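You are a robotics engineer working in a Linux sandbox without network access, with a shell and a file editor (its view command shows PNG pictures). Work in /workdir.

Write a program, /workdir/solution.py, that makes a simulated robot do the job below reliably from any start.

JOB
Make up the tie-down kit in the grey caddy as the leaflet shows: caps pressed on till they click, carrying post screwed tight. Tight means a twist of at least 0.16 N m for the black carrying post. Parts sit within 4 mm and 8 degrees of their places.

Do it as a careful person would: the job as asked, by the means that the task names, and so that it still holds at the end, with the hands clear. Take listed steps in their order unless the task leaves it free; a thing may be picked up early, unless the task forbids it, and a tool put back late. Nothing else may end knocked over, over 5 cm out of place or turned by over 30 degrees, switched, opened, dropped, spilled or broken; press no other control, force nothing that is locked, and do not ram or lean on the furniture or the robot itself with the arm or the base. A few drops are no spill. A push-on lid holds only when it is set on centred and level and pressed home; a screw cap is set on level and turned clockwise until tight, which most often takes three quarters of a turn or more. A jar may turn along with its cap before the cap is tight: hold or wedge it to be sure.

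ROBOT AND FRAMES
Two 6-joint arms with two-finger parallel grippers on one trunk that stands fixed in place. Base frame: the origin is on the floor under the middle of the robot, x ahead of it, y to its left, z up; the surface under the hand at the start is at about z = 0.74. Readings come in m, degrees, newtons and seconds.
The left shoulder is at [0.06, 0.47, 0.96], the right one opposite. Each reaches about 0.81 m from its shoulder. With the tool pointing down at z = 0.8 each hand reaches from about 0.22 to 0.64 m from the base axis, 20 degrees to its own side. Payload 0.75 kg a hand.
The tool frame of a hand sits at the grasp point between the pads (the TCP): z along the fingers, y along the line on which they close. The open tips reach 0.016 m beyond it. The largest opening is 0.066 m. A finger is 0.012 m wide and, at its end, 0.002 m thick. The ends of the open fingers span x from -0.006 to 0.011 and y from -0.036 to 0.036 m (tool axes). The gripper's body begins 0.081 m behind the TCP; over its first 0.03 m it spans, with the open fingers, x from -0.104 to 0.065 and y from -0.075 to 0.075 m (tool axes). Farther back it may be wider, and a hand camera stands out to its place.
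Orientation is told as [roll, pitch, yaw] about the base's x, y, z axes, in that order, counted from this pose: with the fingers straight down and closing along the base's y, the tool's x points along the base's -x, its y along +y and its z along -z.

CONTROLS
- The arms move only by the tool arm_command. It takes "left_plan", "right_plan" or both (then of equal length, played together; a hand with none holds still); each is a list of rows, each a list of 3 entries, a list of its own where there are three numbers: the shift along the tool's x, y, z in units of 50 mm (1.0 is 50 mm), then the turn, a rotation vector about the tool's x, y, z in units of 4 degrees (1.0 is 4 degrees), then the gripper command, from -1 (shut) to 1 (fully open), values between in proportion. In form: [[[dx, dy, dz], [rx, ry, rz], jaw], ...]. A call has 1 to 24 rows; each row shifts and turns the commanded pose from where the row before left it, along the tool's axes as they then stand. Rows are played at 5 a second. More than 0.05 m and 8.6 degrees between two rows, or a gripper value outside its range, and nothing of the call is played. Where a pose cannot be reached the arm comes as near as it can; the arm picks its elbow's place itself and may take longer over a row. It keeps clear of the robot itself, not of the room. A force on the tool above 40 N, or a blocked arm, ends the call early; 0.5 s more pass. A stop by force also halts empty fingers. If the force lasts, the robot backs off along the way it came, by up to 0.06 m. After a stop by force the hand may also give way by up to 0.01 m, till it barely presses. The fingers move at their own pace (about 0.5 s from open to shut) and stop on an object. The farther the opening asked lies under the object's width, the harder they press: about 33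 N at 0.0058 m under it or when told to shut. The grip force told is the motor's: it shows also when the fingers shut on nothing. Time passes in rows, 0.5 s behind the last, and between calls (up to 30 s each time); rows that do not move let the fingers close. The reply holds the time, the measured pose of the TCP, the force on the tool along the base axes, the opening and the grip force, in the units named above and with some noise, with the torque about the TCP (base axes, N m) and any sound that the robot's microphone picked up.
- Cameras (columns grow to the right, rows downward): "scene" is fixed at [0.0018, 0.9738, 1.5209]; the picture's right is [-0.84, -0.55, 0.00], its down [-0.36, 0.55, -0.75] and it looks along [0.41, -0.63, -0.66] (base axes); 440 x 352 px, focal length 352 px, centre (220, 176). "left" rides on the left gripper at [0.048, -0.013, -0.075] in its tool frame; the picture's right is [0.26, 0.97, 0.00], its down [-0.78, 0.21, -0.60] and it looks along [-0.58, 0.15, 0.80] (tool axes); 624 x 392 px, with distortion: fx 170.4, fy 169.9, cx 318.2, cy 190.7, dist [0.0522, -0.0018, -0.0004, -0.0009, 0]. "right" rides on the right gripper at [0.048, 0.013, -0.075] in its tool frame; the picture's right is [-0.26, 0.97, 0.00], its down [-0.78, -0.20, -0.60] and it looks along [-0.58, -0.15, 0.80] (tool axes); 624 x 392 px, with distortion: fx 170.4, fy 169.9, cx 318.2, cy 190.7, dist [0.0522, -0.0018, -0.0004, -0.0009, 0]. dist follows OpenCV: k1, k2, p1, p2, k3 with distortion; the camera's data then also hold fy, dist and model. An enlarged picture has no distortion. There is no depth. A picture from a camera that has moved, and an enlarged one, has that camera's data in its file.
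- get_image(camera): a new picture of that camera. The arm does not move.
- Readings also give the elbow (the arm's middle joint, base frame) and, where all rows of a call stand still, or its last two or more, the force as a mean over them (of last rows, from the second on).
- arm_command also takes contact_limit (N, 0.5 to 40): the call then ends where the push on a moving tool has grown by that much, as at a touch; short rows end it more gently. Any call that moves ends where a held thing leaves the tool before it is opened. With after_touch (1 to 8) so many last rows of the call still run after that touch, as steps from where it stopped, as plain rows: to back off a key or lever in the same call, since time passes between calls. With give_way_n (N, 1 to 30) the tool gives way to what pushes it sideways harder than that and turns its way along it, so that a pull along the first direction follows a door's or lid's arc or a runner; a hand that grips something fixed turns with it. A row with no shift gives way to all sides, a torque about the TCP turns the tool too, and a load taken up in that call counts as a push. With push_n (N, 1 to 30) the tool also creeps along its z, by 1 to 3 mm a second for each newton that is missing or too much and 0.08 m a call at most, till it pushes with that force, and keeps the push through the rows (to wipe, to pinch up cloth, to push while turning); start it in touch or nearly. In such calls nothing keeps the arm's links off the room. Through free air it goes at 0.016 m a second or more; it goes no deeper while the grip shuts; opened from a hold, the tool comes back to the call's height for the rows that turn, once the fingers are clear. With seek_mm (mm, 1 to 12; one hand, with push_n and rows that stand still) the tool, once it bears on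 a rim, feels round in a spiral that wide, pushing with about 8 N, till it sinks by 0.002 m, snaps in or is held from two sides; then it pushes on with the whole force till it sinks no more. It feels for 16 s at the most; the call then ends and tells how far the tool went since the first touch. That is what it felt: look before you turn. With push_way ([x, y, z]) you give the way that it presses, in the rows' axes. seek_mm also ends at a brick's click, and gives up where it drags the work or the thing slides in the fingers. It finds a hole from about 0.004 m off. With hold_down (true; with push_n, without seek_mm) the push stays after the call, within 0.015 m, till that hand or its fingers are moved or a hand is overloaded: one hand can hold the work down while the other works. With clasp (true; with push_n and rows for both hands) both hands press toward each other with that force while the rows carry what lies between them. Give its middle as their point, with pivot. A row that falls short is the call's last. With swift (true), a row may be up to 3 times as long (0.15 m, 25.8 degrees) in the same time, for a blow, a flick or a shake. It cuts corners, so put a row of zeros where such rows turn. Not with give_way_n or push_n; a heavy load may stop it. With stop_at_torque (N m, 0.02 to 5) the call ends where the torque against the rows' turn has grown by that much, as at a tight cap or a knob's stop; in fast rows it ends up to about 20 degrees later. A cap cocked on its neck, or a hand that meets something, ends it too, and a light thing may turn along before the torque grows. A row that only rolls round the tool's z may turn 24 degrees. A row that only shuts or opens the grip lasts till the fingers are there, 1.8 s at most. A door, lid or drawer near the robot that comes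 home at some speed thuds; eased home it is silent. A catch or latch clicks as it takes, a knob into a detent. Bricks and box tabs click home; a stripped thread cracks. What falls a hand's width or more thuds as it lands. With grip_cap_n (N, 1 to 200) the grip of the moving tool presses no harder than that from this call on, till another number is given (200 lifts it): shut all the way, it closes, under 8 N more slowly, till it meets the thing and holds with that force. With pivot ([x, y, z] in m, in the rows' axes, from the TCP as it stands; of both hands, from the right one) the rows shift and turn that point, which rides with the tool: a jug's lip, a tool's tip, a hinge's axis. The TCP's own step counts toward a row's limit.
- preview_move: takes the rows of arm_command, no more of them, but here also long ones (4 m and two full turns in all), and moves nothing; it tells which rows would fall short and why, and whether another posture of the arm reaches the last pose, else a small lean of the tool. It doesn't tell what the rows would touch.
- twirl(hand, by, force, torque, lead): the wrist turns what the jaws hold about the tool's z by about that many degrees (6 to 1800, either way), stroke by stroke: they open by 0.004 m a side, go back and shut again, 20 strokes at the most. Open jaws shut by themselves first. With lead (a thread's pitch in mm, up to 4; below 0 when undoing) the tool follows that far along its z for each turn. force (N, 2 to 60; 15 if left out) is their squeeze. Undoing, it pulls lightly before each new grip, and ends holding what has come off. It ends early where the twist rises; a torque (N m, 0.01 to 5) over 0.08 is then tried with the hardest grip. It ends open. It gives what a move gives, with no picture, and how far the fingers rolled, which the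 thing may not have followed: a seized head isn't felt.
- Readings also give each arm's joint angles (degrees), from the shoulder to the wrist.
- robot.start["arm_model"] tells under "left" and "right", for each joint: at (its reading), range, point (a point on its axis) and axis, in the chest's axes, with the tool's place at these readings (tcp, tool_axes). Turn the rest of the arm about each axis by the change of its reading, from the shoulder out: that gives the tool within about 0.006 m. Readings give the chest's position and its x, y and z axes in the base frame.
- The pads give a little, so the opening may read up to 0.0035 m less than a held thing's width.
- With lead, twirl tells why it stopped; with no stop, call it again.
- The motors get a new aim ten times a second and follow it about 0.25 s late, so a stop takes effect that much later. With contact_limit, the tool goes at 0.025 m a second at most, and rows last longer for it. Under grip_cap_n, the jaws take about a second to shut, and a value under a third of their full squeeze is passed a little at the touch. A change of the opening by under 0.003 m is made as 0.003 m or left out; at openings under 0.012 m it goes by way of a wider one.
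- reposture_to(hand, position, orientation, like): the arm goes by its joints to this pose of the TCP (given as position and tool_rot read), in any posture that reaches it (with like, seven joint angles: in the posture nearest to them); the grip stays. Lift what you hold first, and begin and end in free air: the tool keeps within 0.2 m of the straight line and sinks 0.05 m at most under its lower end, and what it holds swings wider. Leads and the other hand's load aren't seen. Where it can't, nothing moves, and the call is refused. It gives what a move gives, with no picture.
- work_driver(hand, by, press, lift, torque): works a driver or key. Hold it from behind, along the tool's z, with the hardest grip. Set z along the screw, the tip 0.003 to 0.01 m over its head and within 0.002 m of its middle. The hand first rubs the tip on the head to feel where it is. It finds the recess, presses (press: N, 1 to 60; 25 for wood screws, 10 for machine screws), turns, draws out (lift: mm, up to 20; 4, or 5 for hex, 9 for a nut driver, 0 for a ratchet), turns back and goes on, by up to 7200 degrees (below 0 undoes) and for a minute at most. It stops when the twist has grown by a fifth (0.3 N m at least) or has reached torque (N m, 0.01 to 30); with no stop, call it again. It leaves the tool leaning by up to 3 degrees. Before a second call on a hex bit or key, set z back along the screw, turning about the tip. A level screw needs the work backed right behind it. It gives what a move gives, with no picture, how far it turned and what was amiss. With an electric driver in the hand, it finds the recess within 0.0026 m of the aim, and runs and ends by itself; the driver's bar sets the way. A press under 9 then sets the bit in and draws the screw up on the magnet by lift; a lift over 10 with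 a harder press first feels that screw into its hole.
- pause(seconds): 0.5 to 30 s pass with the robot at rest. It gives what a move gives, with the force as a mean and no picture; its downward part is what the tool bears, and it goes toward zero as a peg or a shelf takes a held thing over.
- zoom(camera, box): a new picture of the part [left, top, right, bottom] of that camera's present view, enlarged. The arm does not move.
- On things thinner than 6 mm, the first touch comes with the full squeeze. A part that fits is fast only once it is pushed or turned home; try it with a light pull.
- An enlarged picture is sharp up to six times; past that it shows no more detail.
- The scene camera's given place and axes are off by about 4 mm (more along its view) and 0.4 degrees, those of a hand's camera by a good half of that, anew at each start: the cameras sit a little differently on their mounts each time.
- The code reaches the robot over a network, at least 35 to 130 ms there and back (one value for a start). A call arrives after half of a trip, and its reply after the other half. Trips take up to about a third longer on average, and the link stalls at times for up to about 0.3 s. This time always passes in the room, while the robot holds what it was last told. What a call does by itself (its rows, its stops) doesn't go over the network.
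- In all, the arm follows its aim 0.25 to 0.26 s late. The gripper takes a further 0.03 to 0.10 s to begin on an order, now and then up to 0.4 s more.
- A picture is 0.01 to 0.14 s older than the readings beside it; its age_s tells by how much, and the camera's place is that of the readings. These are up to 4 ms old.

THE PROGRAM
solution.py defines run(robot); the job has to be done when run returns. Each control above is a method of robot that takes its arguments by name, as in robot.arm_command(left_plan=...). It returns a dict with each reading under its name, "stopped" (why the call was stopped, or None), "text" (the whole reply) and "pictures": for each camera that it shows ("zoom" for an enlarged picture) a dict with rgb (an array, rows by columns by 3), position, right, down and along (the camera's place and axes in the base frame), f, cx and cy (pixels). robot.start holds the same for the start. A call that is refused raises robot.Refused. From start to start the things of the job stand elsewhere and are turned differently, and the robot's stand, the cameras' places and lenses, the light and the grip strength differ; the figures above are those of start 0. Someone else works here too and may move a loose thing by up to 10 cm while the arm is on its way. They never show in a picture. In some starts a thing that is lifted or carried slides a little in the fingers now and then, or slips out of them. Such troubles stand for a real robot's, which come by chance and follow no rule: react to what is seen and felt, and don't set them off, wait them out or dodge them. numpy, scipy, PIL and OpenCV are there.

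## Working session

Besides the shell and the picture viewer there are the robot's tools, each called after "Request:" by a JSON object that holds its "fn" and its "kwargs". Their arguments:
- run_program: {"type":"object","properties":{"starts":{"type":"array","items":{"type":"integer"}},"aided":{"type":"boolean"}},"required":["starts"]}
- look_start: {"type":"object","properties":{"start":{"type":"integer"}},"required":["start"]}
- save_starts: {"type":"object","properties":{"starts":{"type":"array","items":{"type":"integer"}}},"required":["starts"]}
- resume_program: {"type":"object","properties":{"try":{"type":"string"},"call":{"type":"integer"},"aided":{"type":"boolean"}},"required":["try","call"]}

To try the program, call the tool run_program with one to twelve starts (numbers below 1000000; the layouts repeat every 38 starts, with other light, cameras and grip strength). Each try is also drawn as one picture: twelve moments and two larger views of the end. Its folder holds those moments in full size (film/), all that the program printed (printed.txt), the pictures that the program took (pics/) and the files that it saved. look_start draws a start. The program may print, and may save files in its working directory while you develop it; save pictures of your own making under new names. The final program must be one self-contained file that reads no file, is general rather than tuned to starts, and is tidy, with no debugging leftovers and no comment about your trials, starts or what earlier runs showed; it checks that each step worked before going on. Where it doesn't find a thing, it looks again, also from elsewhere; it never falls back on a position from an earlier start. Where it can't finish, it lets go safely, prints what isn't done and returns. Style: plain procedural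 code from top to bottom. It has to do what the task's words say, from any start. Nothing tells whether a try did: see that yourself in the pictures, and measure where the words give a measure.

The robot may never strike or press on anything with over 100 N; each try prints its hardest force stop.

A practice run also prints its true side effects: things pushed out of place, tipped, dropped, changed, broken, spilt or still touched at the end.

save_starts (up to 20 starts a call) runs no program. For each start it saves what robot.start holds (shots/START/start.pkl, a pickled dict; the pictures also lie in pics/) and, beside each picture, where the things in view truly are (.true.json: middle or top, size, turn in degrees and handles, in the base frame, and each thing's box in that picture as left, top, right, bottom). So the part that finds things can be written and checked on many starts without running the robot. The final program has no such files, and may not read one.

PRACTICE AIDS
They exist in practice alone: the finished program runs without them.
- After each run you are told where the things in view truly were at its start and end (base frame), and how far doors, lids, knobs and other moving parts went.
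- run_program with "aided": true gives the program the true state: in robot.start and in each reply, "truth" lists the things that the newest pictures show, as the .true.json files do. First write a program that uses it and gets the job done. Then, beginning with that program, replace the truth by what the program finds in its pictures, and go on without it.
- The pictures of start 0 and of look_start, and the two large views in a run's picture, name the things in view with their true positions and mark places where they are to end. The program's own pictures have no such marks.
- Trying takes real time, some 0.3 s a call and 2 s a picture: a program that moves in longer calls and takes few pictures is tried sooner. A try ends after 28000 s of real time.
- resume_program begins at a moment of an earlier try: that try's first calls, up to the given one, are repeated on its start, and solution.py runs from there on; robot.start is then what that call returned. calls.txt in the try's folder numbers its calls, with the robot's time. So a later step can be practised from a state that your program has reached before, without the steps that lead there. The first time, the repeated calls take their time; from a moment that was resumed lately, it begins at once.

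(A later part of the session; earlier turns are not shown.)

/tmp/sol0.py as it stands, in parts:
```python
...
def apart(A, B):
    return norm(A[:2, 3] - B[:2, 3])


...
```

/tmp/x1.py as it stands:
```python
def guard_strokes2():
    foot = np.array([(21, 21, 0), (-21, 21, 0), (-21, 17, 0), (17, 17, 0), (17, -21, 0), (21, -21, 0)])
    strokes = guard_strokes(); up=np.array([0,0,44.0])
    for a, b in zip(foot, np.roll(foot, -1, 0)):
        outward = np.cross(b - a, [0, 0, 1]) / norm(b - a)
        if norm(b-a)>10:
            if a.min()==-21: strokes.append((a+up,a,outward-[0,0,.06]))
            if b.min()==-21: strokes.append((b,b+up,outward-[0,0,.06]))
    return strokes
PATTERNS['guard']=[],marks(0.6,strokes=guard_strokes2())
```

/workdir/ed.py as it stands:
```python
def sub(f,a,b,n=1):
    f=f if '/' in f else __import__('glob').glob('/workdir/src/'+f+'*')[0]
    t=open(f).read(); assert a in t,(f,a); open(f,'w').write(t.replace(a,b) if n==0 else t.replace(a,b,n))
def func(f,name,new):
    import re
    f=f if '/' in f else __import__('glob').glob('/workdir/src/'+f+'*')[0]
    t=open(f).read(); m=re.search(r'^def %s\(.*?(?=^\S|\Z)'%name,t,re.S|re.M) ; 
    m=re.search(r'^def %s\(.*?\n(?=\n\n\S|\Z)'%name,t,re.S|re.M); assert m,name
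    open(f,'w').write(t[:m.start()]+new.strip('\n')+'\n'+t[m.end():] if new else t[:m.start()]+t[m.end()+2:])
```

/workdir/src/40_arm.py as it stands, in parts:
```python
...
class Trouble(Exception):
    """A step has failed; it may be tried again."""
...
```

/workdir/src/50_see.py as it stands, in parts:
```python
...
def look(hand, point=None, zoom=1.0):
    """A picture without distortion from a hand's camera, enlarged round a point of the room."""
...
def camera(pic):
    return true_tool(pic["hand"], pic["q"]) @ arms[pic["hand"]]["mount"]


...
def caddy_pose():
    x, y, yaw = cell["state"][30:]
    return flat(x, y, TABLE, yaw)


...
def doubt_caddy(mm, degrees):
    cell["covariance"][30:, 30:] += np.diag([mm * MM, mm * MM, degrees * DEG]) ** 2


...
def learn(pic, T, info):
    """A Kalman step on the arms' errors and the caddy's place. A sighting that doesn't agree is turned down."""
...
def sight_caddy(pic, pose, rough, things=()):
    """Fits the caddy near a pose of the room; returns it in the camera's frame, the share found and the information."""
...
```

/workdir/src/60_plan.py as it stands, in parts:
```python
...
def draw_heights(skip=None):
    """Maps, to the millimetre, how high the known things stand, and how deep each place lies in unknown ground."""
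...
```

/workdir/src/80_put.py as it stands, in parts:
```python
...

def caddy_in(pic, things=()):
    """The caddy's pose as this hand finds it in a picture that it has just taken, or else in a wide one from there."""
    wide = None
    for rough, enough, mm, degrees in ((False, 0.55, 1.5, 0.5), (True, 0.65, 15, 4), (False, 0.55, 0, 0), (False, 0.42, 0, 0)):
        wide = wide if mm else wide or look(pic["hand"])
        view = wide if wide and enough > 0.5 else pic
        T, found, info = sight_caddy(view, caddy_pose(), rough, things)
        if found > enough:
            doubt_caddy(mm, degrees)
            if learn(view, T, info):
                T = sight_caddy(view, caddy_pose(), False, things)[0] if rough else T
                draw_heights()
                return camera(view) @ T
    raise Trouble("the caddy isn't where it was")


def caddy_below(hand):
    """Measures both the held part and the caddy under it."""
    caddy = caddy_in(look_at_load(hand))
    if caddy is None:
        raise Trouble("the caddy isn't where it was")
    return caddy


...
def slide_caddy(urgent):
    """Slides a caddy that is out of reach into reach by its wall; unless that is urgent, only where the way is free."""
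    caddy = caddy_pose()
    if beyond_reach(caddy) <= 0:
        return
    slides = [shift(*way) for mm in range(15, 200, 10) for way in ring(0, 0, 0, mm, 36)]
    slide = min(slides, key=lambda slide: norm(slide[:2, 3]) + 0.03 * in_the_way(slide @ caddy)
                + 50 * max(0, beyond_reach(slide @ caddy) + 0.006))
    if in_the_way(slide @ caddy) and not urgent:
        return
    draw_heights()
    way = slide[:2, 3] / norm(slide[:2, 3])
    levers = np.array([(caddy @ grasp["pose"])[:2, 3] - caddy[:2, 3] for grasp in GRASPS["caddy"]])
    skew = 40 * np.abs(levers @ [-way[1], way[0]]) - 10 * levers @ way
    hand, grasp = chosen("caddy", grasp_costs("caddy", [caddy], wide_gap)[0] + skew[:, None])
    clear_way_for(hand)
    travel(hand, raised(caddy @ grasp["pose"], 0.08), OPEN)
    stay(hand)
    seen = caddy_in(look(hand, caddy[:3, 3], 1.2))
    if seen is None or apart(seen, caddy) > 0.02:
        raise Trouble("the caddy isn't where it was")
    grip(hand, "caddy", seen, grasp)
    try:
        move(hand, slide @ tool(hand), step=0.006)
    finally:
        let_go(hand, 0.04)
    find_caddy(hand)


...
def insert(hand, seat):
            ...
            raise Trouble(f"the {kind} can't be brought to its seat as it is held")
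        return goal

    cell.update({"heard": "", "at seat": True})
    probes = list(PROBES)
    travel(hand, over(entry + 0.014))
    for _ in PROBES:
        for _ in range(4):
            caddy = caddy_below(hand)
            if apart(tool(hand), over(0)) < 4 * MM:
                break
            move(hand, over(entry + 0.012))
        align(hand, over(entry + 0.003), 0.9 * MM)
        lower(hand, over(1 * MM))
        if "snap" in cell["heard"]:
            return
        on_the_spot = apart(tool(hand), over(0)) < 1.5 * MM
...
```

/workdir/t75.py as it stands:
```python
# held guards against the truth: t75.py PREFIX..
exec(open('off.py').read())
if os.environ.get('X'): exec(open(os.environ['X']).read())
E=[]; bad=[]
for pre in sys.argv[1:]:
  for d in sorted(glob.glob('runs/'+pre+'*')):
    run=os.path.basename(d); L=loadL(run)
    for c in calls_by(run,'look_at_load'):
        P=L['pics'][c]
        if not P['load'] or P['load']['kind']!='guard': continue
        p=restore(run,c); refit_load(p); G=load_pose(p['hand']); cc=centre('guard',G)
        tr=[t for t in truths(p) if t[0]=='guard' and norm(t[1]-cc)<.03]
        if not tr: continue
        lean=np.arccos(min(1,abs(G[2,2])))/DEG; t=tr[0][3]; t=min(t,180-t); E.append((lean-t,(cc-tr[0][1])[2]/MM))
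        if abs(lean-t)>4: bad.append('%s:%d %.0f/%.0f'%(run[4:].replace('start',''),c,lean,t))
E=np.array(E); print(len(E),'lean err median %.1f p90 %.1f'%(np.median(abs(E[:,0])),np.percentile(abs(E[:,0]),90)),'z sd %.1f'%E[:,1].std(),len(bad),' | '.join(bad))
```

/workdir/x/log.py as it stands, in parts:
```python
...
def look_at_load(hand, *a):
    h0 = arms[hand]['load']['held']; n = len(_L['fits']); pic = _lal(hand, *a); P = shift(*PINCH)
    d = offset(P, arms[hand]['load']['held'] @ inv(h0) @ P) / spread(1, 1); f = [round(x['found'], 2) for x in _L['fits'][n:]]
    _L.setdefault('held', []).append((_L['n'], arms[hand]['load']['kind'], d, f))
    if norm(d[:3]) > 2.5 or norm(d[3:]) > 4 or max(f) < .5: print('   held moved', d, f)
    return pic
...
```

```bash
cd /workdir && cat > e1.py <<'EOF'
from ed import *
func('80','caddy_in','''def caddy_in(pic, things=()):
    """The caddy's pose as this hand finds it in the picture that it has just taken, or else in a wide one."""
    for wide, rough, enough, doubt in ((False, False, 0.55, 1), (True, False, 0.6, 1), (False, True, 0.65, 9),
                                       (True, True, 0.65, 9), (False, False, 0.42, 0)):
        view = look(pic["hand"]) if wide else pic
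        T, found, info = sight_caddy(view, caddy_pose(), rough, things)
        if found > enough:
            doubt_caddy(1.5 * doubt, 0.5 * doubt)
            if learn(view, T, info):
                T = sight_caddy(view, caddy_pose(), False, things)[0] if rough else T
                draw_heights()
                return camera(view) @ T
    raise Trouble("the caddy isn't where it was")
''')
func('80','caddy_below','')
sub('80','caddy = caddy_below(hand)','caddy = caddy_in(look_at_load(hand))',0)
sub('80','if seen is None or apart(seen, caddy) > 0.02:','if apart(seen, caddy) > 0.02:')
sub('80','''    if caddy is None:
        raise Trouble("the caddy isn't where it was")
    T = inv''','''    T = inv''')
EOF
PYTHONPATH=. python3 e1.py; sed -n 8,32p src/80_put.py; sed -i 's/p=restore(run,c); refit_load(p)/p=restore(run,c); draw_heights(); refit_load(p)/' t75.py
(ulimit -v 3000000; timeout 560 python3 t75.py 030 028 > /tmp/a1.txt 2>&1 & X=/tmp/x1.py timeout 560 python3 t75.py 030 028 > /tmp/a2.txt 2>&1; wait); cat /tmp/a1.txt /tmp/a2.txt | cut -c1-700
```

```text
REACH = {"post": 0.575, "cap": 0.615}


def caddy_in(pic, things=()):
    """The caddy's pose as this hand finds it in the picture that it has just taken, or else in a wide one."""
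    for wide, rough, enough, doubt in ((False, False, 0.55, 1), (True, False, 0.6, 1), (False, True, 0.65, 9),
                                       (True, True, 0.65, 9), (False, False, 0.42, 0)):
        view = look(pic["hand"]) if wide else pic
        T, found, info = sight_caddy(view, caddy_pose(), rough, things)
        if found > enough:
            doubt_caddy(1.5 * doubt, 0.5 * doubt)
            if learn(view, T, info):
                T = sight_caddy(view, caddy_pose(), False, things)[0] if rough else T
                draw_heights()
                return camera(view) @ T
    raise Trouble("the caddy isn't where it was")


def beyond_reach(caddy):
    """By how much a seat lies too far from the shoulders, or too near the plate. Caps and post need an upright hand."""
    places = np.array([(caddy @ seat)[:2, 3] for _, seat in SEATS[len(seated):]])
    far = np.min([norm(places - shoulder(hand)[:2], axis=1) for hand in HANDS], 0)
    reach = [REACH.get(kind, 0.665) for kind, _ in SEATS[len(seated):]]
    return max((far - reach).max(), LIP + 0.045 - places[:, 0].min())

289 lean err median 0.5 p90 2.0 z sd 2.2 16 149:828 17/7 | 149:831 18/8 | 149:834 1/11 | 149:840 11/1 | 149:843 11/1 | 149:846 15/11 | 149:854 10/25 | 149:857 9/24 | 149:860 1/15 | 149:865 1/11 | 149:868 1/11 | 149:871 0/11 | 149:877 1/7 | 149:880 3/7 | 149:887 3/10 | 97:727 9/0
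289 lean err median 0.5 p90 1.9 z sd 2.2 14 149:828 3/7 | 149:831 18/8 | 149:834 2/11 | 149:843 11/1 | 149:854 8/25 | 149:857 9/24 | 149:860 1/15 | 149:865 1/11 | 149:868 1/11 | 149:871 0/11 | 149:877 1/7 | 149:880 0/7 | 149:887 3/10 | 97:727 6/0
```

```bash
cd /workdir && wc -l src/*.py && ls runs | tail -15 && cat build.py && df -h /workdir | tail -1
```

```text
    93 src/10_geom.py
   132 src/20_models.py
   169 src/30_vision.py
   199 src/40_arm.py
   572 src/50_see.py
   283 src/60_plan.py
   185 src/70_do.py
   155 src/75_take.py
   201 src/80_put.py
   134 src/90_run.py
  2123 total
028_start109
028_start80
028_start93
028_start97
029_start103
030_start105
030_start107
030_start108
030_start114
030_start117
030_start148
030_start149
030_start150
030_start80
030_start93
#!/usr/bin/env python3
"""build.py [extra.py ...]: solution.py = src/*.py (+ extras for development)"""
import glob,sys
t='\n'.join(open(f).read().rstrip('\n')+'\n' for f in sorted(glob.glob('/workdir/src/*.py'))+sys.argv[1:])
open('/workdir/solution.py','w').write(t); compile(t,'solution.py','exec'); print(len(t.splitlines()),'lines')
/dev/vda        252G  7.0G   75G   9% /
```

```bash
cd /workdir && cat src/10_geom.py src/20_models.py
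```

```text
"""Make up the tie-down kit in the grey caddy, in the order of the leaflet.

Lengths are metres and angles radians; a pose is a 4 x 4 matrix. The hand
cameras are matched against edge models of the caddy and of the parts. That
corrects the arms' readings, and it shows where a held part is over its seat.
"""
from contextlib import suppress
from functools import cache

import cv2
import numpy as np
from scipy.spatial.transform import Rotation

MM = 0.001
DEG = np.pi / 180
TABLE = 0.74
OPEN = 0.066
HANDS = ("left", "right")
SIDE = {"left": 1, "right": -1}
inv = np.linalg.inv
norm = np.linalg.norm


# ---------------------------------------------------------------- poses

def shift(x, y, z):
    T = np.eye(4)
    T[:3, 3] = x, y, z
    return T


def spin(axis, angle):
    """A turn about the x (0), y (1) or z (2) axis; an array of angles gives an array of poses."""
    T = np.tile(np.eye(4), np.shape(angle) + (1, 1))
    i, j = (axis + 1) % 3, (axis + 2) % 3
    T[..., i, i] = T[..., j, j] = np.cos(angle)
    T[..., j, i] = np.sin(angle)
    T[..., i, j] = -np.sin(angle)
    return T


def flat(x, y, z, yaw):
    return shift(x, y, z) @ spin(2, yaw)


def raised(T, height):
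    return shift(0, 0, height) @ T


def nudge(d):
    """The pose of a shift and a rotation vector."""
    T = shift(*d[:3])
    T[:3, :3] = cv2.Rodrigues(np.array(d[3:], float))[0]
    return T


def offset(A, B):
    """The shift and the rotation vector that lead from pose A to pose B, in A's axes."""
    D = inv(A) @ B
    return np.r_[D[:3, 3], Rotation.from_matrix(D[:3, :3]).as_rotvec()]


def adjoint(T):
    """Carries a small motion given in the frame T over into the frame that T is given in."""
    A = np.zeros((6, 6))
    A[:3, :3] = A[3:, 3:] = T[:3, :3]
    A[:3, 3:] = np.cross(T[:3, 3], T[:3, :3].T).T
    return A


def apply(T, points):
    return points @ T[:3, :3].T + T[:3, 3]


def placed(poses, points):
    return points @ np.swapaxes(poses[..., :3, :3], -1, -2) + poses[..., None, :3, 3]


def apart(A, B):
    return norm(A[:2, 3] - B[:2, 3])


def wrap(angle):
    return (angle + np.pi) % (2 * np.pi) - np.pi


def spread(mm, degrees):
    """Six standard deviations, of a shift and of a turn."""
    return np.r_[np.ones(3) * mm * MM, np.ones(3) * degrees * DEG]


DOWN = spin(1, np.pi)

# ---------------------------------------------------------------- shapes (drawn in mm)

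def ring(x, y, z, r, n=32, phase=0.0):
    a = np.arange(n) * 2 * np.pi / n + phase
    return np.stack([x + r * np.cos(a), y + r * np.sin(a), np.full(n, z)], 1) * MM


def rect(x, y, z, half_x, half_y):
    return np.array([[x + i * half_x, y + j * half_y, z] for i, j in ((-1, -1), (1, -1), (1, 1), (-1, 1))]) * MM


def prism(top, foot=0.0):
    return np.vstack([top, top * [1, 1, 0] + [0, 0, foot * MM]])


def lathe(profile, n=40, phase=0.0):
    return np.vstack([ring(0, 0, z, r, n, phase) for z, r in profile])


def marks(step, on_top=(), round_side=(), strokes=()):
    """Points on edges, their directions and the way they face; the pattern's own tone lies to their left.

    Loops are closed and face up or outward; a stroke is given by its two ends and the way it faces.
    """
    strokes = [np.array(stroke) * MM for stroke in strokes]
    for n, loop in enumerate([*on_top, *round_side]):
        strokes += [(a, b, [0, 0, 1] if n < len(on_top) else (a + b) * [1, 1, 0]) for a, b in zip(loop, np.roll(loop, -1, 0))]
    found = []
    for a, b, facing in strokes:
        count = max(1, round(norm(b - a) / (step * MM)))
        found += [(a + (b - a) * (i + 0.5) / count, (b - a) / norm(b - a), facing / norm(facing)) for i in range(count)]
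    return np.array(found).reshape(-1, 3, 3).transpose(1, 0, 2)


def hook_solids():
    """A wire that runs round the small eye, along the bar and round the big loop."""
    eye = np.linspace(343 * DEG, np.pi / 2 - BAR_ANGLE, 14)
    loop = np.linspace(-np.pi / 2 - BAR_ANGLE, 117 * DEG, 16)
    around = np.arange(12) * np.pi / 6
    cuts = []
    for x, r, angles, sign in ((-34, 10, eye, 1), (25.5, 18, loop, -1)):
        for a in angles:
            reach = r + sign * 3.9 * np.cos(around)
            cuts.append(np.stack([x + reach * np.cos(a), reach * np.sin(a), 4 + 3.9 * np.sin(around)], 1) * MM)
    return [np.vstack(pair) for pair in zip(cuts, cuts[1:])]


def guard_strokes():
    """A guard's side looks dark only from well in front. Then its foot is the outline, else its top."""
    foot = np.array([(21, 21, 0), (-21, 21, 0), (-21, 17, 0), (17, 17, 0), (17, -21, 0), (21, -21, 0)])
    strokes = []
    for a, b in zip(foot, np.roll(foot, -1, 0)):
        outward = np.cross(b - a, [0, 0, 1]) / norm(b - a)
        strokes += [(a + [0, 0, 44.6], b + [0, 0, 44.6], [0, 0, 0.45] - outward), (a, b, outward - [0, 0, 0.06])]
    return strokes


def finger_solids(gap):
    """Both fingers in the tool frame: first the two tips, then their roots."""
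    cuts = [(15.5, -1, 9, 0, 1.2), (-27, -15.8, 17.8, 4, 19.4), (-42, -22, 27, 5, 27), (-68, -17, 24, 5, 27)]
    return [np.array([(x, side * (gap / MM / 2 + y), z) for z, x0, x1, y0, y1 in piece
                      for x in (x0, x1) for y in (y0, y1)]) * MM
            for piece in (cuts[:2], cuts[1:]) for side in (-1, 1)]


BAR_ANGLE = np.arcsin(28 / 59.5)
FLOOR = 8
CORNERS = ((1, 1), (-1, 1), (-1, -1), (1, -1))
RIBS = (-78, -26, 26, 78)
POST_LENGTH = 102
RIM = 25.4
RIBS_AND_PEGS = ([rect(x, -47, 22, 10.6, 1.2) for x in RIBS]
                 + [ring(x - 33.9, 62, 28, 4.6, 12) for x in (-54, 54)]
                 + [ring(x + 25.5, 62, 27.4, 12.4, 24) for x in (-54, 54)])
CADDY_TOPS = (RIBS_AND_PEGS + [rect(136 * i, 76 * j, 22.5, 12.6, 12.6) for i, j in CORNERS]
              + [ring(x, 0, 69.2, 3.7, 12) for x in (-95, 95)] + [ring(0, 0, 12, 17.8), ring(0, 0, 24.4, 3, 8)])
SPINDLES = [ring(x, 0, 59, 5.7, 12) for x in (-95, 95)]
CADDY_WALLS = [rect(158 * i, 0, RIM, 2, 100) for i in (-1, 1)] + [rect(0, 98 * j, RIM, 160, 2) for j in (-1, 1)]
GUARD_TOPS = rect(0, 18.7, 45, 20.5, 1.8), rect(18.7, 0, 45, 1.8, 20.5)
COIL = [lathe([(0, 26.6), (0.5, 27), (24.3, 27), (24.8, 26.6)])]
SOLIDS = {
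    "caddy": [prism(top) for top in CADDY_TOPS + SPINDLES + CADDY_WALLS + [rect(0, 0, FLOOR, 160, 100)]],
    "fittings": [prism(top, FLOOR) for top in CADDY_TOPS + SPINDLES],
    "buckle": [prism(rect(0, 0, 14, 17, 23))],
    "buckle top": [prism(rect(x, 0, 13.9, 1.8, 22.8), 13) for x in (-15.1, 15.1)]
    + [prism(rect(0, 20.4, 6.5, 13.5, 2.1), 6), prism(rect(0, -4.9, 12.5, 13.5, 15.5), 7), prism(rect(0, -19, 3, 13.5, 2.5), 2.5)],
    "lever": [prism(rect(0, -4.9, 12.5, 12.3, 15.5), 5)],
    "hook": hook_solids(),
    "blue": COIL,
    "yellow": COIL,
    "cap": [lathe([(0, 15), (14.5, 15)])],
    "guard": [np.vstack([prism(rect(0, 19, 44.3, 21, 2)), GUARD_TOPS[0]]), np.vstack([prism(rect(19, 0, 44.3, 2, 21)), GUARD_TOPS[1]])],
    "guard top": [prism(top, 44.6) for top in GUARD_TOPS],
    "post": [lathe([(0, 17.6), (5.2, 17.6)]), lathe([(5, 8.2), (75, 8)], 20), lathe([(75, 8), (81.5, 12.3)], 20),
             lathe([(81, 15), (83, 19.8), (98, 19.8), (POST_LENGTH, 15.8)], 8, np.pi / 8)],
}

POINTS = {kind: np.vstack(solids) for kind, solids in SOLIDS.items()}
MIDDLES = {kind: (points.min(0) + points.max(0)) / 2 for kind, points in POINTS.items()}

# What is matched against pictures: the outline of some solids, and marked edges.
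PATTERNS = {kind: (solids, marks(1)) for kind, solids in SOLIDS.items()}
PATTERNS["caddy"] = [], marks(3.5, CADDY_TOPS + [rect(0, 0, RIM, 160.2, 100.2), rect(0, 0, RIM, 155.9, 95.9)[::-1]])
PATTERNS["buckle"] = [], marks(1.5, [rect(x, 0, 13.7, 1.7, 22.8) for x in (-15.1, 15.1)] + [rect(0, 20.4, 6.5, 12, 2.1)])
PATTERNS["lever"] = [], marks(0.7, strokes=[
    ((13, -19, 13.7), (13, 1, 13.7), (0, 0, 1)), ((-13, 1, 13.7), (-13, -19, 13.7), (0, 0, 1)),
    ((10, 10.4, 12.5), (-10, 10.4, 12.5), (0, -1, 0.4)), ((-10, -20.3, 5.5), (10, -20.3, 5.5), (0, -1, 0.3)),
    ((-10, -20, 12.5), (10, -20, 12.5), (0, 1, 0.2)), ((10, 10.4, 5.5), (-10, 10.4, 5.5), (0, 1, 0.1))])
PATTERNS["guard"] = [], marks(0.6, strokes=guard_strokes())
PATTERNS["finger"] = finger_solids(OPEN)[:2], marks(1)
PATTERNS["blue"] = PATTERNS["yellow"] = COIL, marks(
    1.2, [ring(0, 0, 25, 9.1, 64)[::-1]], [ring(0, 0, 17.2, 27.2, 64)[::-1], ring(0, 0, 9.8, 27.2, 64)])
CADDY_POINTS = PATTERNS["caddy"][1][0]

# How each kind may lie on the table (the first is the way it goes in), and the turns that leave it the same.
LYING_POST = shift(-POST_LENGTH / 2 * MM, 0, 18 * MM) @ spin(1, np.pi / 2)
RESTS = {kind: [np.eye(4)] for kind in SOLIDS}
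RESTS["post"].append(LYING_POST)
ROUND = ("blue", "yellow", "cap")
PLAIN = ("buckle", "guard", "post")
FLIPS = {kind: shift(0, 0, 2 * MIDDLES[kind][2]) @ spin(1, np.pi) for kind in ("buckle", "hook", "cap")}
TIPPING = {"buckle": 55, "hook": 65, "blue": 48, "yellow": 48, "cap": 45, "guard": 14, "post": 12}

# The leaflet's steps: each part and its place in the caddy's frame.
SEATS = ([("buckle", flat(x * MM, -62 * MM, FLOOR * MM, 0)) for x in RIBS]
         + [("hook", flat(x * MM, 62 * MM, (FLOOR + z) * MM, 0)) for z in (0, 8) for x in (-54, 54)]
         + [(kind, flat(x * MM, 0, (FLOOR + z) * MM, 0))
            for kind, z in (("blue", 0), ("yellow", 25), ("cap", 50)) for x in (-95, 95)]
         + [("guard", flat(132.7 * i * MM, 72.7 * j * MM, FLOOR * MM, n * np.pi / 2))
            for n, (i, j) in enumerate(CORNERS)]
         + [("post", flat(0, 0, 14.5 * MM, 0))])
```

```bash
cd /workdir && cat src/30_vision.py src/40_arm.py
```

```text
# ---------------------------------------------------------------- fitting a shape to a picture

def pixels(pic, X):
    """Where points given in the camera's frame show in the picture."""
    return X[..., :2] / np.maximum(X[..., 2:], 0.002) * pic["f"] + [pic["cx"] - 0.5, pic["cy"] - 0.5]


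def sample(image, u):
    """The image's values at an array of places."""
    places = u.reshape(-1, u.shape[-2], 2).astype(np.float32)
    values = cv2.remap(image, places[..., 0], places[..., 1], cv2.INTER_LINEAR, borderMode=cv2.BORDER_REPLICATE)
    return values.reshape(u.shape[:-1] + image.shape[2:])


def tone(pic, kind, rgb):
    """A number for each colour of a picture that is higher on a thing of this kind than around it, by about 1."""
    r, g, b = np.moveaxis(np.log(rgb + 12), -1, 0)
    if kind in ("caddy", "buckle"):
        return (r + g + b) * 2.0
    if kind in ("hook", "cap"):
        return (r - g) * 2.5
    if kind == "lever":
        return -np.minimum(g, np.log(0.9 * arms[pic["hand"]]["mat"][1] + 12)) * 2.0
    if kind in ("guard top", "buckle top"):
        return (r - g) * 4.0
    if kind == "guard":
        return (r - g) * 12.0 - g * 3.0
    if kind == "blue":
        return (b - r) * 3.0
    if kind == "yellow":
        return (r - b) * 2.0
    return (r - g) * 6.0 - g * 2.5


def blank(pic):
    return np.zeros(pic["rgb"].shape[:2], np.uint8)


def paint(pic, mask, solids, T):
    """Adds the shadow that solids at the pose T (camera frame) throw in the picture to a mask."""
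    for solid in solids:
        X = apply(T, solid)
        if X[:, 2].max() > 0.01:
            hull = cv2.convexHull(np.clip(pixels(pic, X), -8000, 8000).astype(np.float32))
            cv2.fillConvexPoly(mask, np.round(hull * 8).astype(np.int32), 1, shift=3)
    return mask


def grown(mask, by):
    return cv2.dilate(mask, cv2.getStructuringElement(cv2.MORPH_ELLIPSE, (2 * by + 1, 2 * by + 1)))


def outline(pic, solids, T, step):
    """Points on the outline of the solids as the camera sees them, and their outward normals."""
    points, normals, hulls = [], [], []
    for solid in solids:
        X = apply(T, solid)
        u = pixels(pic, X)
        a = cv2.convexHull(u.astype(np.float32), returnPoints=False)[:, 0]
        b = np.roll(a, -1)
        length = norm(u[b] - u[a], axis=1) + 1e-9
        n = (u[b] - u[a])[:, ::-1] * [1, -1] / length[:, None]
        hulls.append((n, (n * u[a]).sum(1)))
        run = np.r_[0, np.cumsum(length)]
        at = np.arange(step / 2, min(run[-1], 4000), step)
        e = np.searchsorted(run, at) - 1
        t = (at - run[e]) / length[e]
        t = t * X[a[e], 2] / (t * X[a[e], 2] + (1 - t) * X[b[e], 2])
        points.append(solid[a[e]] + (solid[b[e]] - solid[a[e]]) * t[:, None])
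        normals.append(n[e])
    points, normals = np.vstack(points), np.vstack(normals)
    beside = pixels(pic, apply(T, points)) + 1.5 * normals
    free = np.all([(beside @ n.T - c).max(1) > 0 for n, c in hulls], 0)
    return points[free], normals[free]


def edges(pic, pattern, T, cover):
    """The edge points of a pattern that are in plain view: model points, pixels and normals."""
    solids, marked = pattern
    sight = inv(T)[:3, 3] - marked[0]
    points, ways, _ = marked[:, (sight * marked[2]).sum(1) > 0.2 * norm(sight, axis=1)]
    n = (pixels(pic, apply(T, points + ways * 1e-4)) - pixels(pic, apply(T, points)))[:, ::-1] * [-1, 1]
    n /= norm(n, axis=1)[:, None] + 1e-12
    if solids:
        points, n = map(np.vstack, zip((points, n), outline(pic, solids, T, 3.0)))
    u = pixels(pic, apply(T, points))
    rows, columns = cover.shape
    ok = (u > 3).all(1) & (u < [columns - 4, rows - 4]).all(1) & (apply(T, points)[:, 2] > 0.02)
    ok[ok] = cover[tuple(np.round(u[ok, ::-1]).astype(int).T)] == 0
    return points[ok], u[ok], n[ok]


def edge_peaks(pic, kind, u, n, reach):
    """Along each normal, the offsets that were tried and how much each looks like this kind's edge."""
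    s = np.arange(-reach - 2, reach + 2.01, 0.5)
    colour = sample(pic["smooth"], u[:, None] + n[:, None] * s[:, None])
    slope = norm(colour[:, 2:] - colour[:, :-2], axis=2)
    before, here, after = slope[:, 2:-4], slope[:, 3:-3], slope[:, 4:-2]
    level = tone(pic, kind, colour)
    contrast = np.clip(level[:, 1:-7] - level[:, 7:-1], 0, 1)
    peak = (here >= before) & (here > after) & (contrast > 0.2)
    between = 0.25 * (after - before) / np.maximum(2 * here - before - after, 1e-6)
    return s[4:-4] + np.clip(between, -0.25, 0.25), contrast * peak * np.minimum(here / 12, 1)


def fit(pic, kind, T, cover, sigma, reaches=(6, 4, 2.5, 2), frame=np.eye(4), pattern=None):
    """Refines a pose (camera frame) on the picture's edges.

    sigma says how far the pose may stray, along and about the axes of frame (model frame).
    Returns the pose, the share of the visible edge that was found, and the information matrix.
    """
    start, bias = T, 0.0
    prior = np.zeros((7, 7))
    prior[:6, :6] = adjoint(inv(frame)) / sigma[:, None]
    prior[6, 6] = 1 / 0.3
    for reach in reaches:
        points, u, n = edges(pic, pattern or PATTERNS[kind], T, cover)
        if len(points) < 15:
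            return T, 0.0, np.zeros((6, 6))
        s, strength = edge_peaks(pic, kind, u, n, reach)
        pull = 0.3 * min(1, np.sqrt(150 / len(points))) * 2 / max(reach, 2) / 0.3
        for width in reach * np.array([0.7, 0.5, 0.35, 0.3]):
            X = apply(T, points)
            miss = s - ((pixels(pic, X) - u) * n).sum(1)[:, None] - bias
            share = strength * np.exp(-0.5 * (miss / width) ** 2)
            weight = share.sum(1) / (share.sum(1) + 0.25) * strength.max(1)
            error = (share * miss).sum(1) / (share.sum(1) + 1e-9)
            g = np.c_[n, -(n * X[:, :2]).sum(1) / X[:, 2]] * (pic["f"] / X[:, 2:]) @ T[:3, :3]
            J = np.c_[g, np.cross(points, g), np.ones(len(g))]
            info = J.T @ (J * (weight * pull ** 2)[:, None])
            strayed = np.r_[offset(start, T), bias]
            d = np.linalg.solve(info + prior.T @ prior, J.T @ (error * weight) * pull ** 2 - prior.T @ prior @ strayed)
            T, bias = T @ nudge(d[:6]), bias + d[6]
    found = np.minimum(1, 2 * (strength * (np.abs(miss) < 1)).max(1)).mean()
    return T, found, info[:6, :6]


def best_fit(fits):
    return max(fits, key=lambda result: result[1])


def grid(step, *spans):
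    """Shifts on a grid; each span is a direction with the least and the most way along it."""
    ways = np.meshgrid(*[np.arange(least, most + step / 2, step) for _, least, most in spans])
    return sum(way.reshape(-1, 1) * span[0] for way, span in zip(ways, spans))


def scan(pic, kind, poses, shifts, cover, blur):
    """Gives each pose the shift (camera frame) that lays its edges best on the picture's; returns them, the best first."""
    level = cv2.GaussianBlur(tone(pic, kind, pic["smooth"]), (0, 0), blur) * blur
    slopes = np.dstack(np.gradient(level)[::-1]) * (cover == 0)[..., None]
    slopes = cv2.copyMakeBorder(slopes.astype(np.float32), 1, 1, 1, 1, cv2.BORDER_CONSTANT)
    results = []
    for T in poses:
        points, _, n = edges(pic, PATTERNS[kind], T, blank(pic))
        some = slice(None, None, len(n) // 200 + 1)
        scores = np.zeros(1)
        if len(n):
            u = pixels(pic, apply(T, points[some]) + shifts[:, None])
            scores = np.clip(-(sample(slopes, u + 1) * n[some]).sum(2), -0.15, 0.22).sum(1) / (len(n[some]) + 10)
        results.append((scores.max(), shift(*shifts[scores.argmax()]) @ T))
    return [T for _, T in sorted(results, key=lambda result: -result[0])]


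def rays(pic, u):
    """The lines of sight through pixels, in the camera's frame."""
    xy = (u + 0.5 - [pic["cx"], pic["cy"]]) / pic["f"]
    return np.concatenate([xy, np.ones(xy.shape[:-1] + (1,))], -1)


# ---------------------------------------------------------------- the arms

UPPER_ARM, FOREARM, HAND = np.hypot(0.3, 0.05955), 0.3, 0.1997
CRANK = np.arctan2(0.05955, 0.3)
LIMITS = np.array([[-150, 150], [-60, 69.3], [26, 168], [-80, 80], [10, 123], [-172, 172]]) * DEG
LAG_GAIN = np.array([0.1, 0.3, 0.1, 0.1, 0.25, 0.1])

cell = {}
arms = {hand: {} for hand in HANDS}


class Trouble(Exception):
    """A step has failed; it may be tried again."""


def shoulder(hand):
    return np.array([0.06, 0.47 * SIDE[hand], 0.96])


def forward(hand, q):
    """The tool's pose, as the motors read it, for joint angles."""
    q = np.moveaxis(q, -1, 0)
    return (shift(*shoulder(hand)) @ spin(2, q[0]) @ spin(1, q[1] + CRANK) @ shift(0, 0, UPPER_ARM)
            @ spin(1, q[2] - CRANK) @ shift(0, 0, FOREARM) @ spin(2, q[3]) @ spin(1, q[4]) @ spin(2, q[5])
            @ shift(0, 0, HAND))


def backward(hand, T):
    """The joint angles for one or many poses; out of reach, the elbow comes out straight."""
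    x, y, z = np.moveaxis(T[..., :3, 3] - HAND * T[..., :3, 2] - shoulder(hand), -1, 0)
    waist, far, slope = np.arctan2(y, x), np.sqrt(x * x + y * y + z * z), np.arctan2(np.hypot(x, y), z)
    upper = slope - np.arccos(np.clip((UPPER_ARM ** 2 + far ** 2 - FOREARM ** 2) / (2 * UPPER_ARM * far), -1, 1))
    fore = slope + np.arccos(np.clip((FOREARM ** 2 + far ** 2 - UPPER_ARM ** 2) / (2 * FOREARM * far), -1, 1))
    M = spin(1, -fore) @ spin(2, -waist) @ T
    return np.stack([waist, upper - CRANK, fore - upper + CRANK, np.arctan2(M[..., 1, 2], M[..., 0, 2]),
                     np.arccos(np.clip(M[..., 2, 2], -1, 1)), np.arctan2(M[..., 2, 1], -M[..., 2, 0])], -1)


def true_tool(hand, q, errors=None):
    """Where the tool truly is. An arm's errors are a shift of its base, six joint offsets and a tool offset."""
    e = arms[hand]["errors"] if errors is None else errors
    return shift(*e[:3]) @ forward(hand, q + e[3:9]) @ nudge(e[9:])


def joints_for(hand, T):
    e = arms[hand]["errors"]
    return backward(hand, shift(*-e[:3]) @ T @ inv(nudge(e[9:]))) - e[3:9]


def tool(hand):
    return true_tool(hand, arms[hand]["q"])


def leeway(q):
    """The angle by which the joints keep within their limits."""
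    return np.minimum(q - LIMITS[:, 0], LIMITS[:, 1] - q).min(-1)


def within_limits(q):
    return np.clip(q, LIMITS[:, 0] - 0.6 * DEG, LIMITS[:, 1] + 0.6 * DEG)


def take_readings(reply):
    cell["heard"] += reply.get("heard", "")
    for hand in HANDS:
        if hand + "_position" in reply:
            T = shift(*reply[hand + "_position"])
            T[:3, :3] = Rotation.from_euler("xyz", reply[hand + "_tool_rot"], degrees=True).as_matrix()
            arms[hand].update(q=backward(hand, T @ DOWN), gap=reply[hand + "_finger_gap"],
                              borne=reply[hand + "_force"][2], twist=reply[hand + "_ft_torque"][2])
    return reply


def resync(hand, q=None):
    """Commands joint angles outright, by default those that the arm has, so that the command is known again."""
    q = arms[hand]["aim"] = arms[hand]["q"] if q is None else q
    T = forward(hand, q)
    like = np.insert(q * [-SIDE[hand], 1, 1, -SIDE[hand], 1, -SIDE[hand]], 2, 0) / DEG
    angles = Rotation.from_matrix((T @ DOWN)[:3, :3]).as_euler("xyz", degrees=True)
    with suppress(cell["robot"].Refused):
        take_readings(cell["robot"].reposture_to(hand=hand, position=list(T[:3, 3]), orientation=list(angles), like=list(like)))


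def command(hand, aims, **options):
    """Plays a list of commanded joint angles as rows. Returns why that was stopped, or None."""
    arm, rows = arms[hand], []
    jaw = float(np.clip(2 * arm["asked"] / OPEN - 1, -1, 1))
    for aim in aims:
        whole = offset(forward(hand, arm["aim"]), forward(hand, aim))
        pieces = int(max(norm(whole[:3]) / 0.048, norm(whole[3:]) / (8.3 * DEG))) + 1
        poses = forward(hand, np.linspace(arm["aim"], aim, pieces + 1))
        rows += [[list(step[:3] / 0.05), list(step[3:] / (4 * DEG)), jaw] for step in map(offset, poses, poses[1:])]
        arm["aim"] = aim
    for first in range(0, len(rows), 24):
        stopped = take_readings(cell["robot"].arm_command(**{hand + "_plan": rows[first:first + 24]}, **options))["stopped"]
        if stopped:
            resync(hand)
            return stopped
    return None


def lag(hand, q):
    """Reading minus command for joints that come to rest after a move backward (row 0) and forward (row 1)."""
    reach = norm(apply(forward(hand, q), np.array([0, 0, -0.1]))[:2] - shoulder(hand)[:2])
    usual = [[0.15, 0.3 + 4.9 * reach, 0.75, 0.1, 0.25, 0.2], [-0.15, 1.55 * reach - 0.45, -0.1, -0.05, -0.2, -0.2]]
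    return np.array(usual) * DEG + arms[hand]["lag"]


def follow(hand, path, gap=None, **options):
    """Leads the joints through a list of angles, with each command ahead by what friction and weight take off it.

    Only a stop that the options ask for may end it sooner without Trouble.
    """
    arm = arms[hand]
    arm["asked"] = arm["asked"] if gap is None else gap
    start = reached = arm["q"]
    aims, ways = [], np.zeros(6, int)
    for q in within_limits(np.array(path)):
        moving = np.abs(q - reached) > 0.06 * DEG
        ways = np.where(moving, q > reached, ways)
        reached = np.where(moving, q, reached)
        aims.append(np.where(reached != start, q - lag(hand, q)[ways, range(6)], arm["aim"]))
    stopped = command(hand, aims, **options)
    if stopped and (not options or "left the tool" in stopped):
        raise Trouble(f"the {hand} arm was {stopped}")
    if not options:
        surprise = arm["q"] - arm["aim"] - lag(hand, arm["q"])[ways, range(6)]
        arm["lag"][ways, range(6)] += LAG_GAIN * np.clip(surprise, -0.5 * DEG, 0.5 * DEG) * (reached != start)


def eased(length):
    """Fractions of a way that takes this many rows at full speed, with a soft start and a soft end."""
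    n = int(length * 1.3) + 2
    speed = np.minimum(1, np.minimum(np.arange(n) + 1, (n - np.arange(n) - 0.6) * 0.7) / 2)
    return np.cumsum(speed) / speed.sum()


def line(hand, A, B, step=0.03):
    """Joint angles along the straight way between two poses of the tool."""
    d = offset(A, B)
    fractions = eased(max(norm(d[:3]) / step, norm(d[3:]) / (7 * DEG)))
    return list(joints_for(hand, np.array([A @ nudge(d * t) for t in fractions])))


def sweep(hand, a, b):
    """Joint angles along the even way between two postures."""
    far = norm(forward(hand, a)[:3, 3] - forward(hand, b)[:3, 3])
    return [a + (b - a) * t for t in eased(max(far / 0.035, np.abs(b - a).max() / (7.5 * DEG)))]


def move(hand, goal, gap=None, step=0.03, **options):
    follow(hand, line(hand, tool(hand), goal, step), gap, **options)


def align(hand, goal, within):
    """Moves to a pose a little lower, and puts the tool right again while the readings show it too far aside."""
    move(hand, goal, step=0.008)
    for _ in range(2):
        if apart(tool(hand), goal) > within:
            move(hand, raised(goal, min(0, tool(hand)[2, 3] - goal[2, 3]) - 0.5 * MM))


def lower(hand, goal):
    """Goes straight down to a pose, or till something bears the tool."""
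    for stops in range(8):
        before = tool(hand)[2, 3] - goal[2, 3]
        move(hand, raised(goal, max(0, before - 0.02)), step=0.005, contact_limit=12)
        after = tool(hand)[2, 3] - goal[2, 3]
        if after < 1.5 * MM or stops and after > before - 2 * MM:
            break


def roll(hand, angle, pace):
    """Turns only the last joint, to this angle and by so much a row."""
    q = arms[hand]["q"]
    follow(hand, [np.r_[q[:5], a] for a in np.linspace(q[5], angle, int(abs(angle - q[5]) / pace) + 2)[1:]])


def wind(hand, rows, pace, **options):
    """Pushes lightly with the shut hand while it rolls clockwise by so much a row. Returns whether nothing stopped it."""
    plan = [[[0, 0, 0], [0, 0, pace / (4 * DEG)], -1]] * rows
    return not take_readings(cell["robot"].arm_command(**{hand + "_plan": plan}, push_n=8, **options))["stopped"]


def bear_down(hand, touch):
    """Presses down ever harder, till a snap is heard; each step also takes back what the joints have given sideways."""
    arm = arms[hand]
    for _ in range(30):
        if "snap" in cell["heard"] or arm["borne"] > 36 or tool(hand)[2, 3] < touch[2, 3] - 10 * MM:
            return
        goal = raised(touch, tool(hand)[2, 3] - touch[2, 3] - 1.2 * MM)
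        if command(hand, [arm["aim"] + 0.8 * (joints_for(hand, goal) - arm["q"])]):
            return


def stay(hand, rows=1, gap=None):
    """Lets the arm come to rest, or the fingers move."""
    follow(hand, [arms[hand]["q"]] * rows, gap)
```

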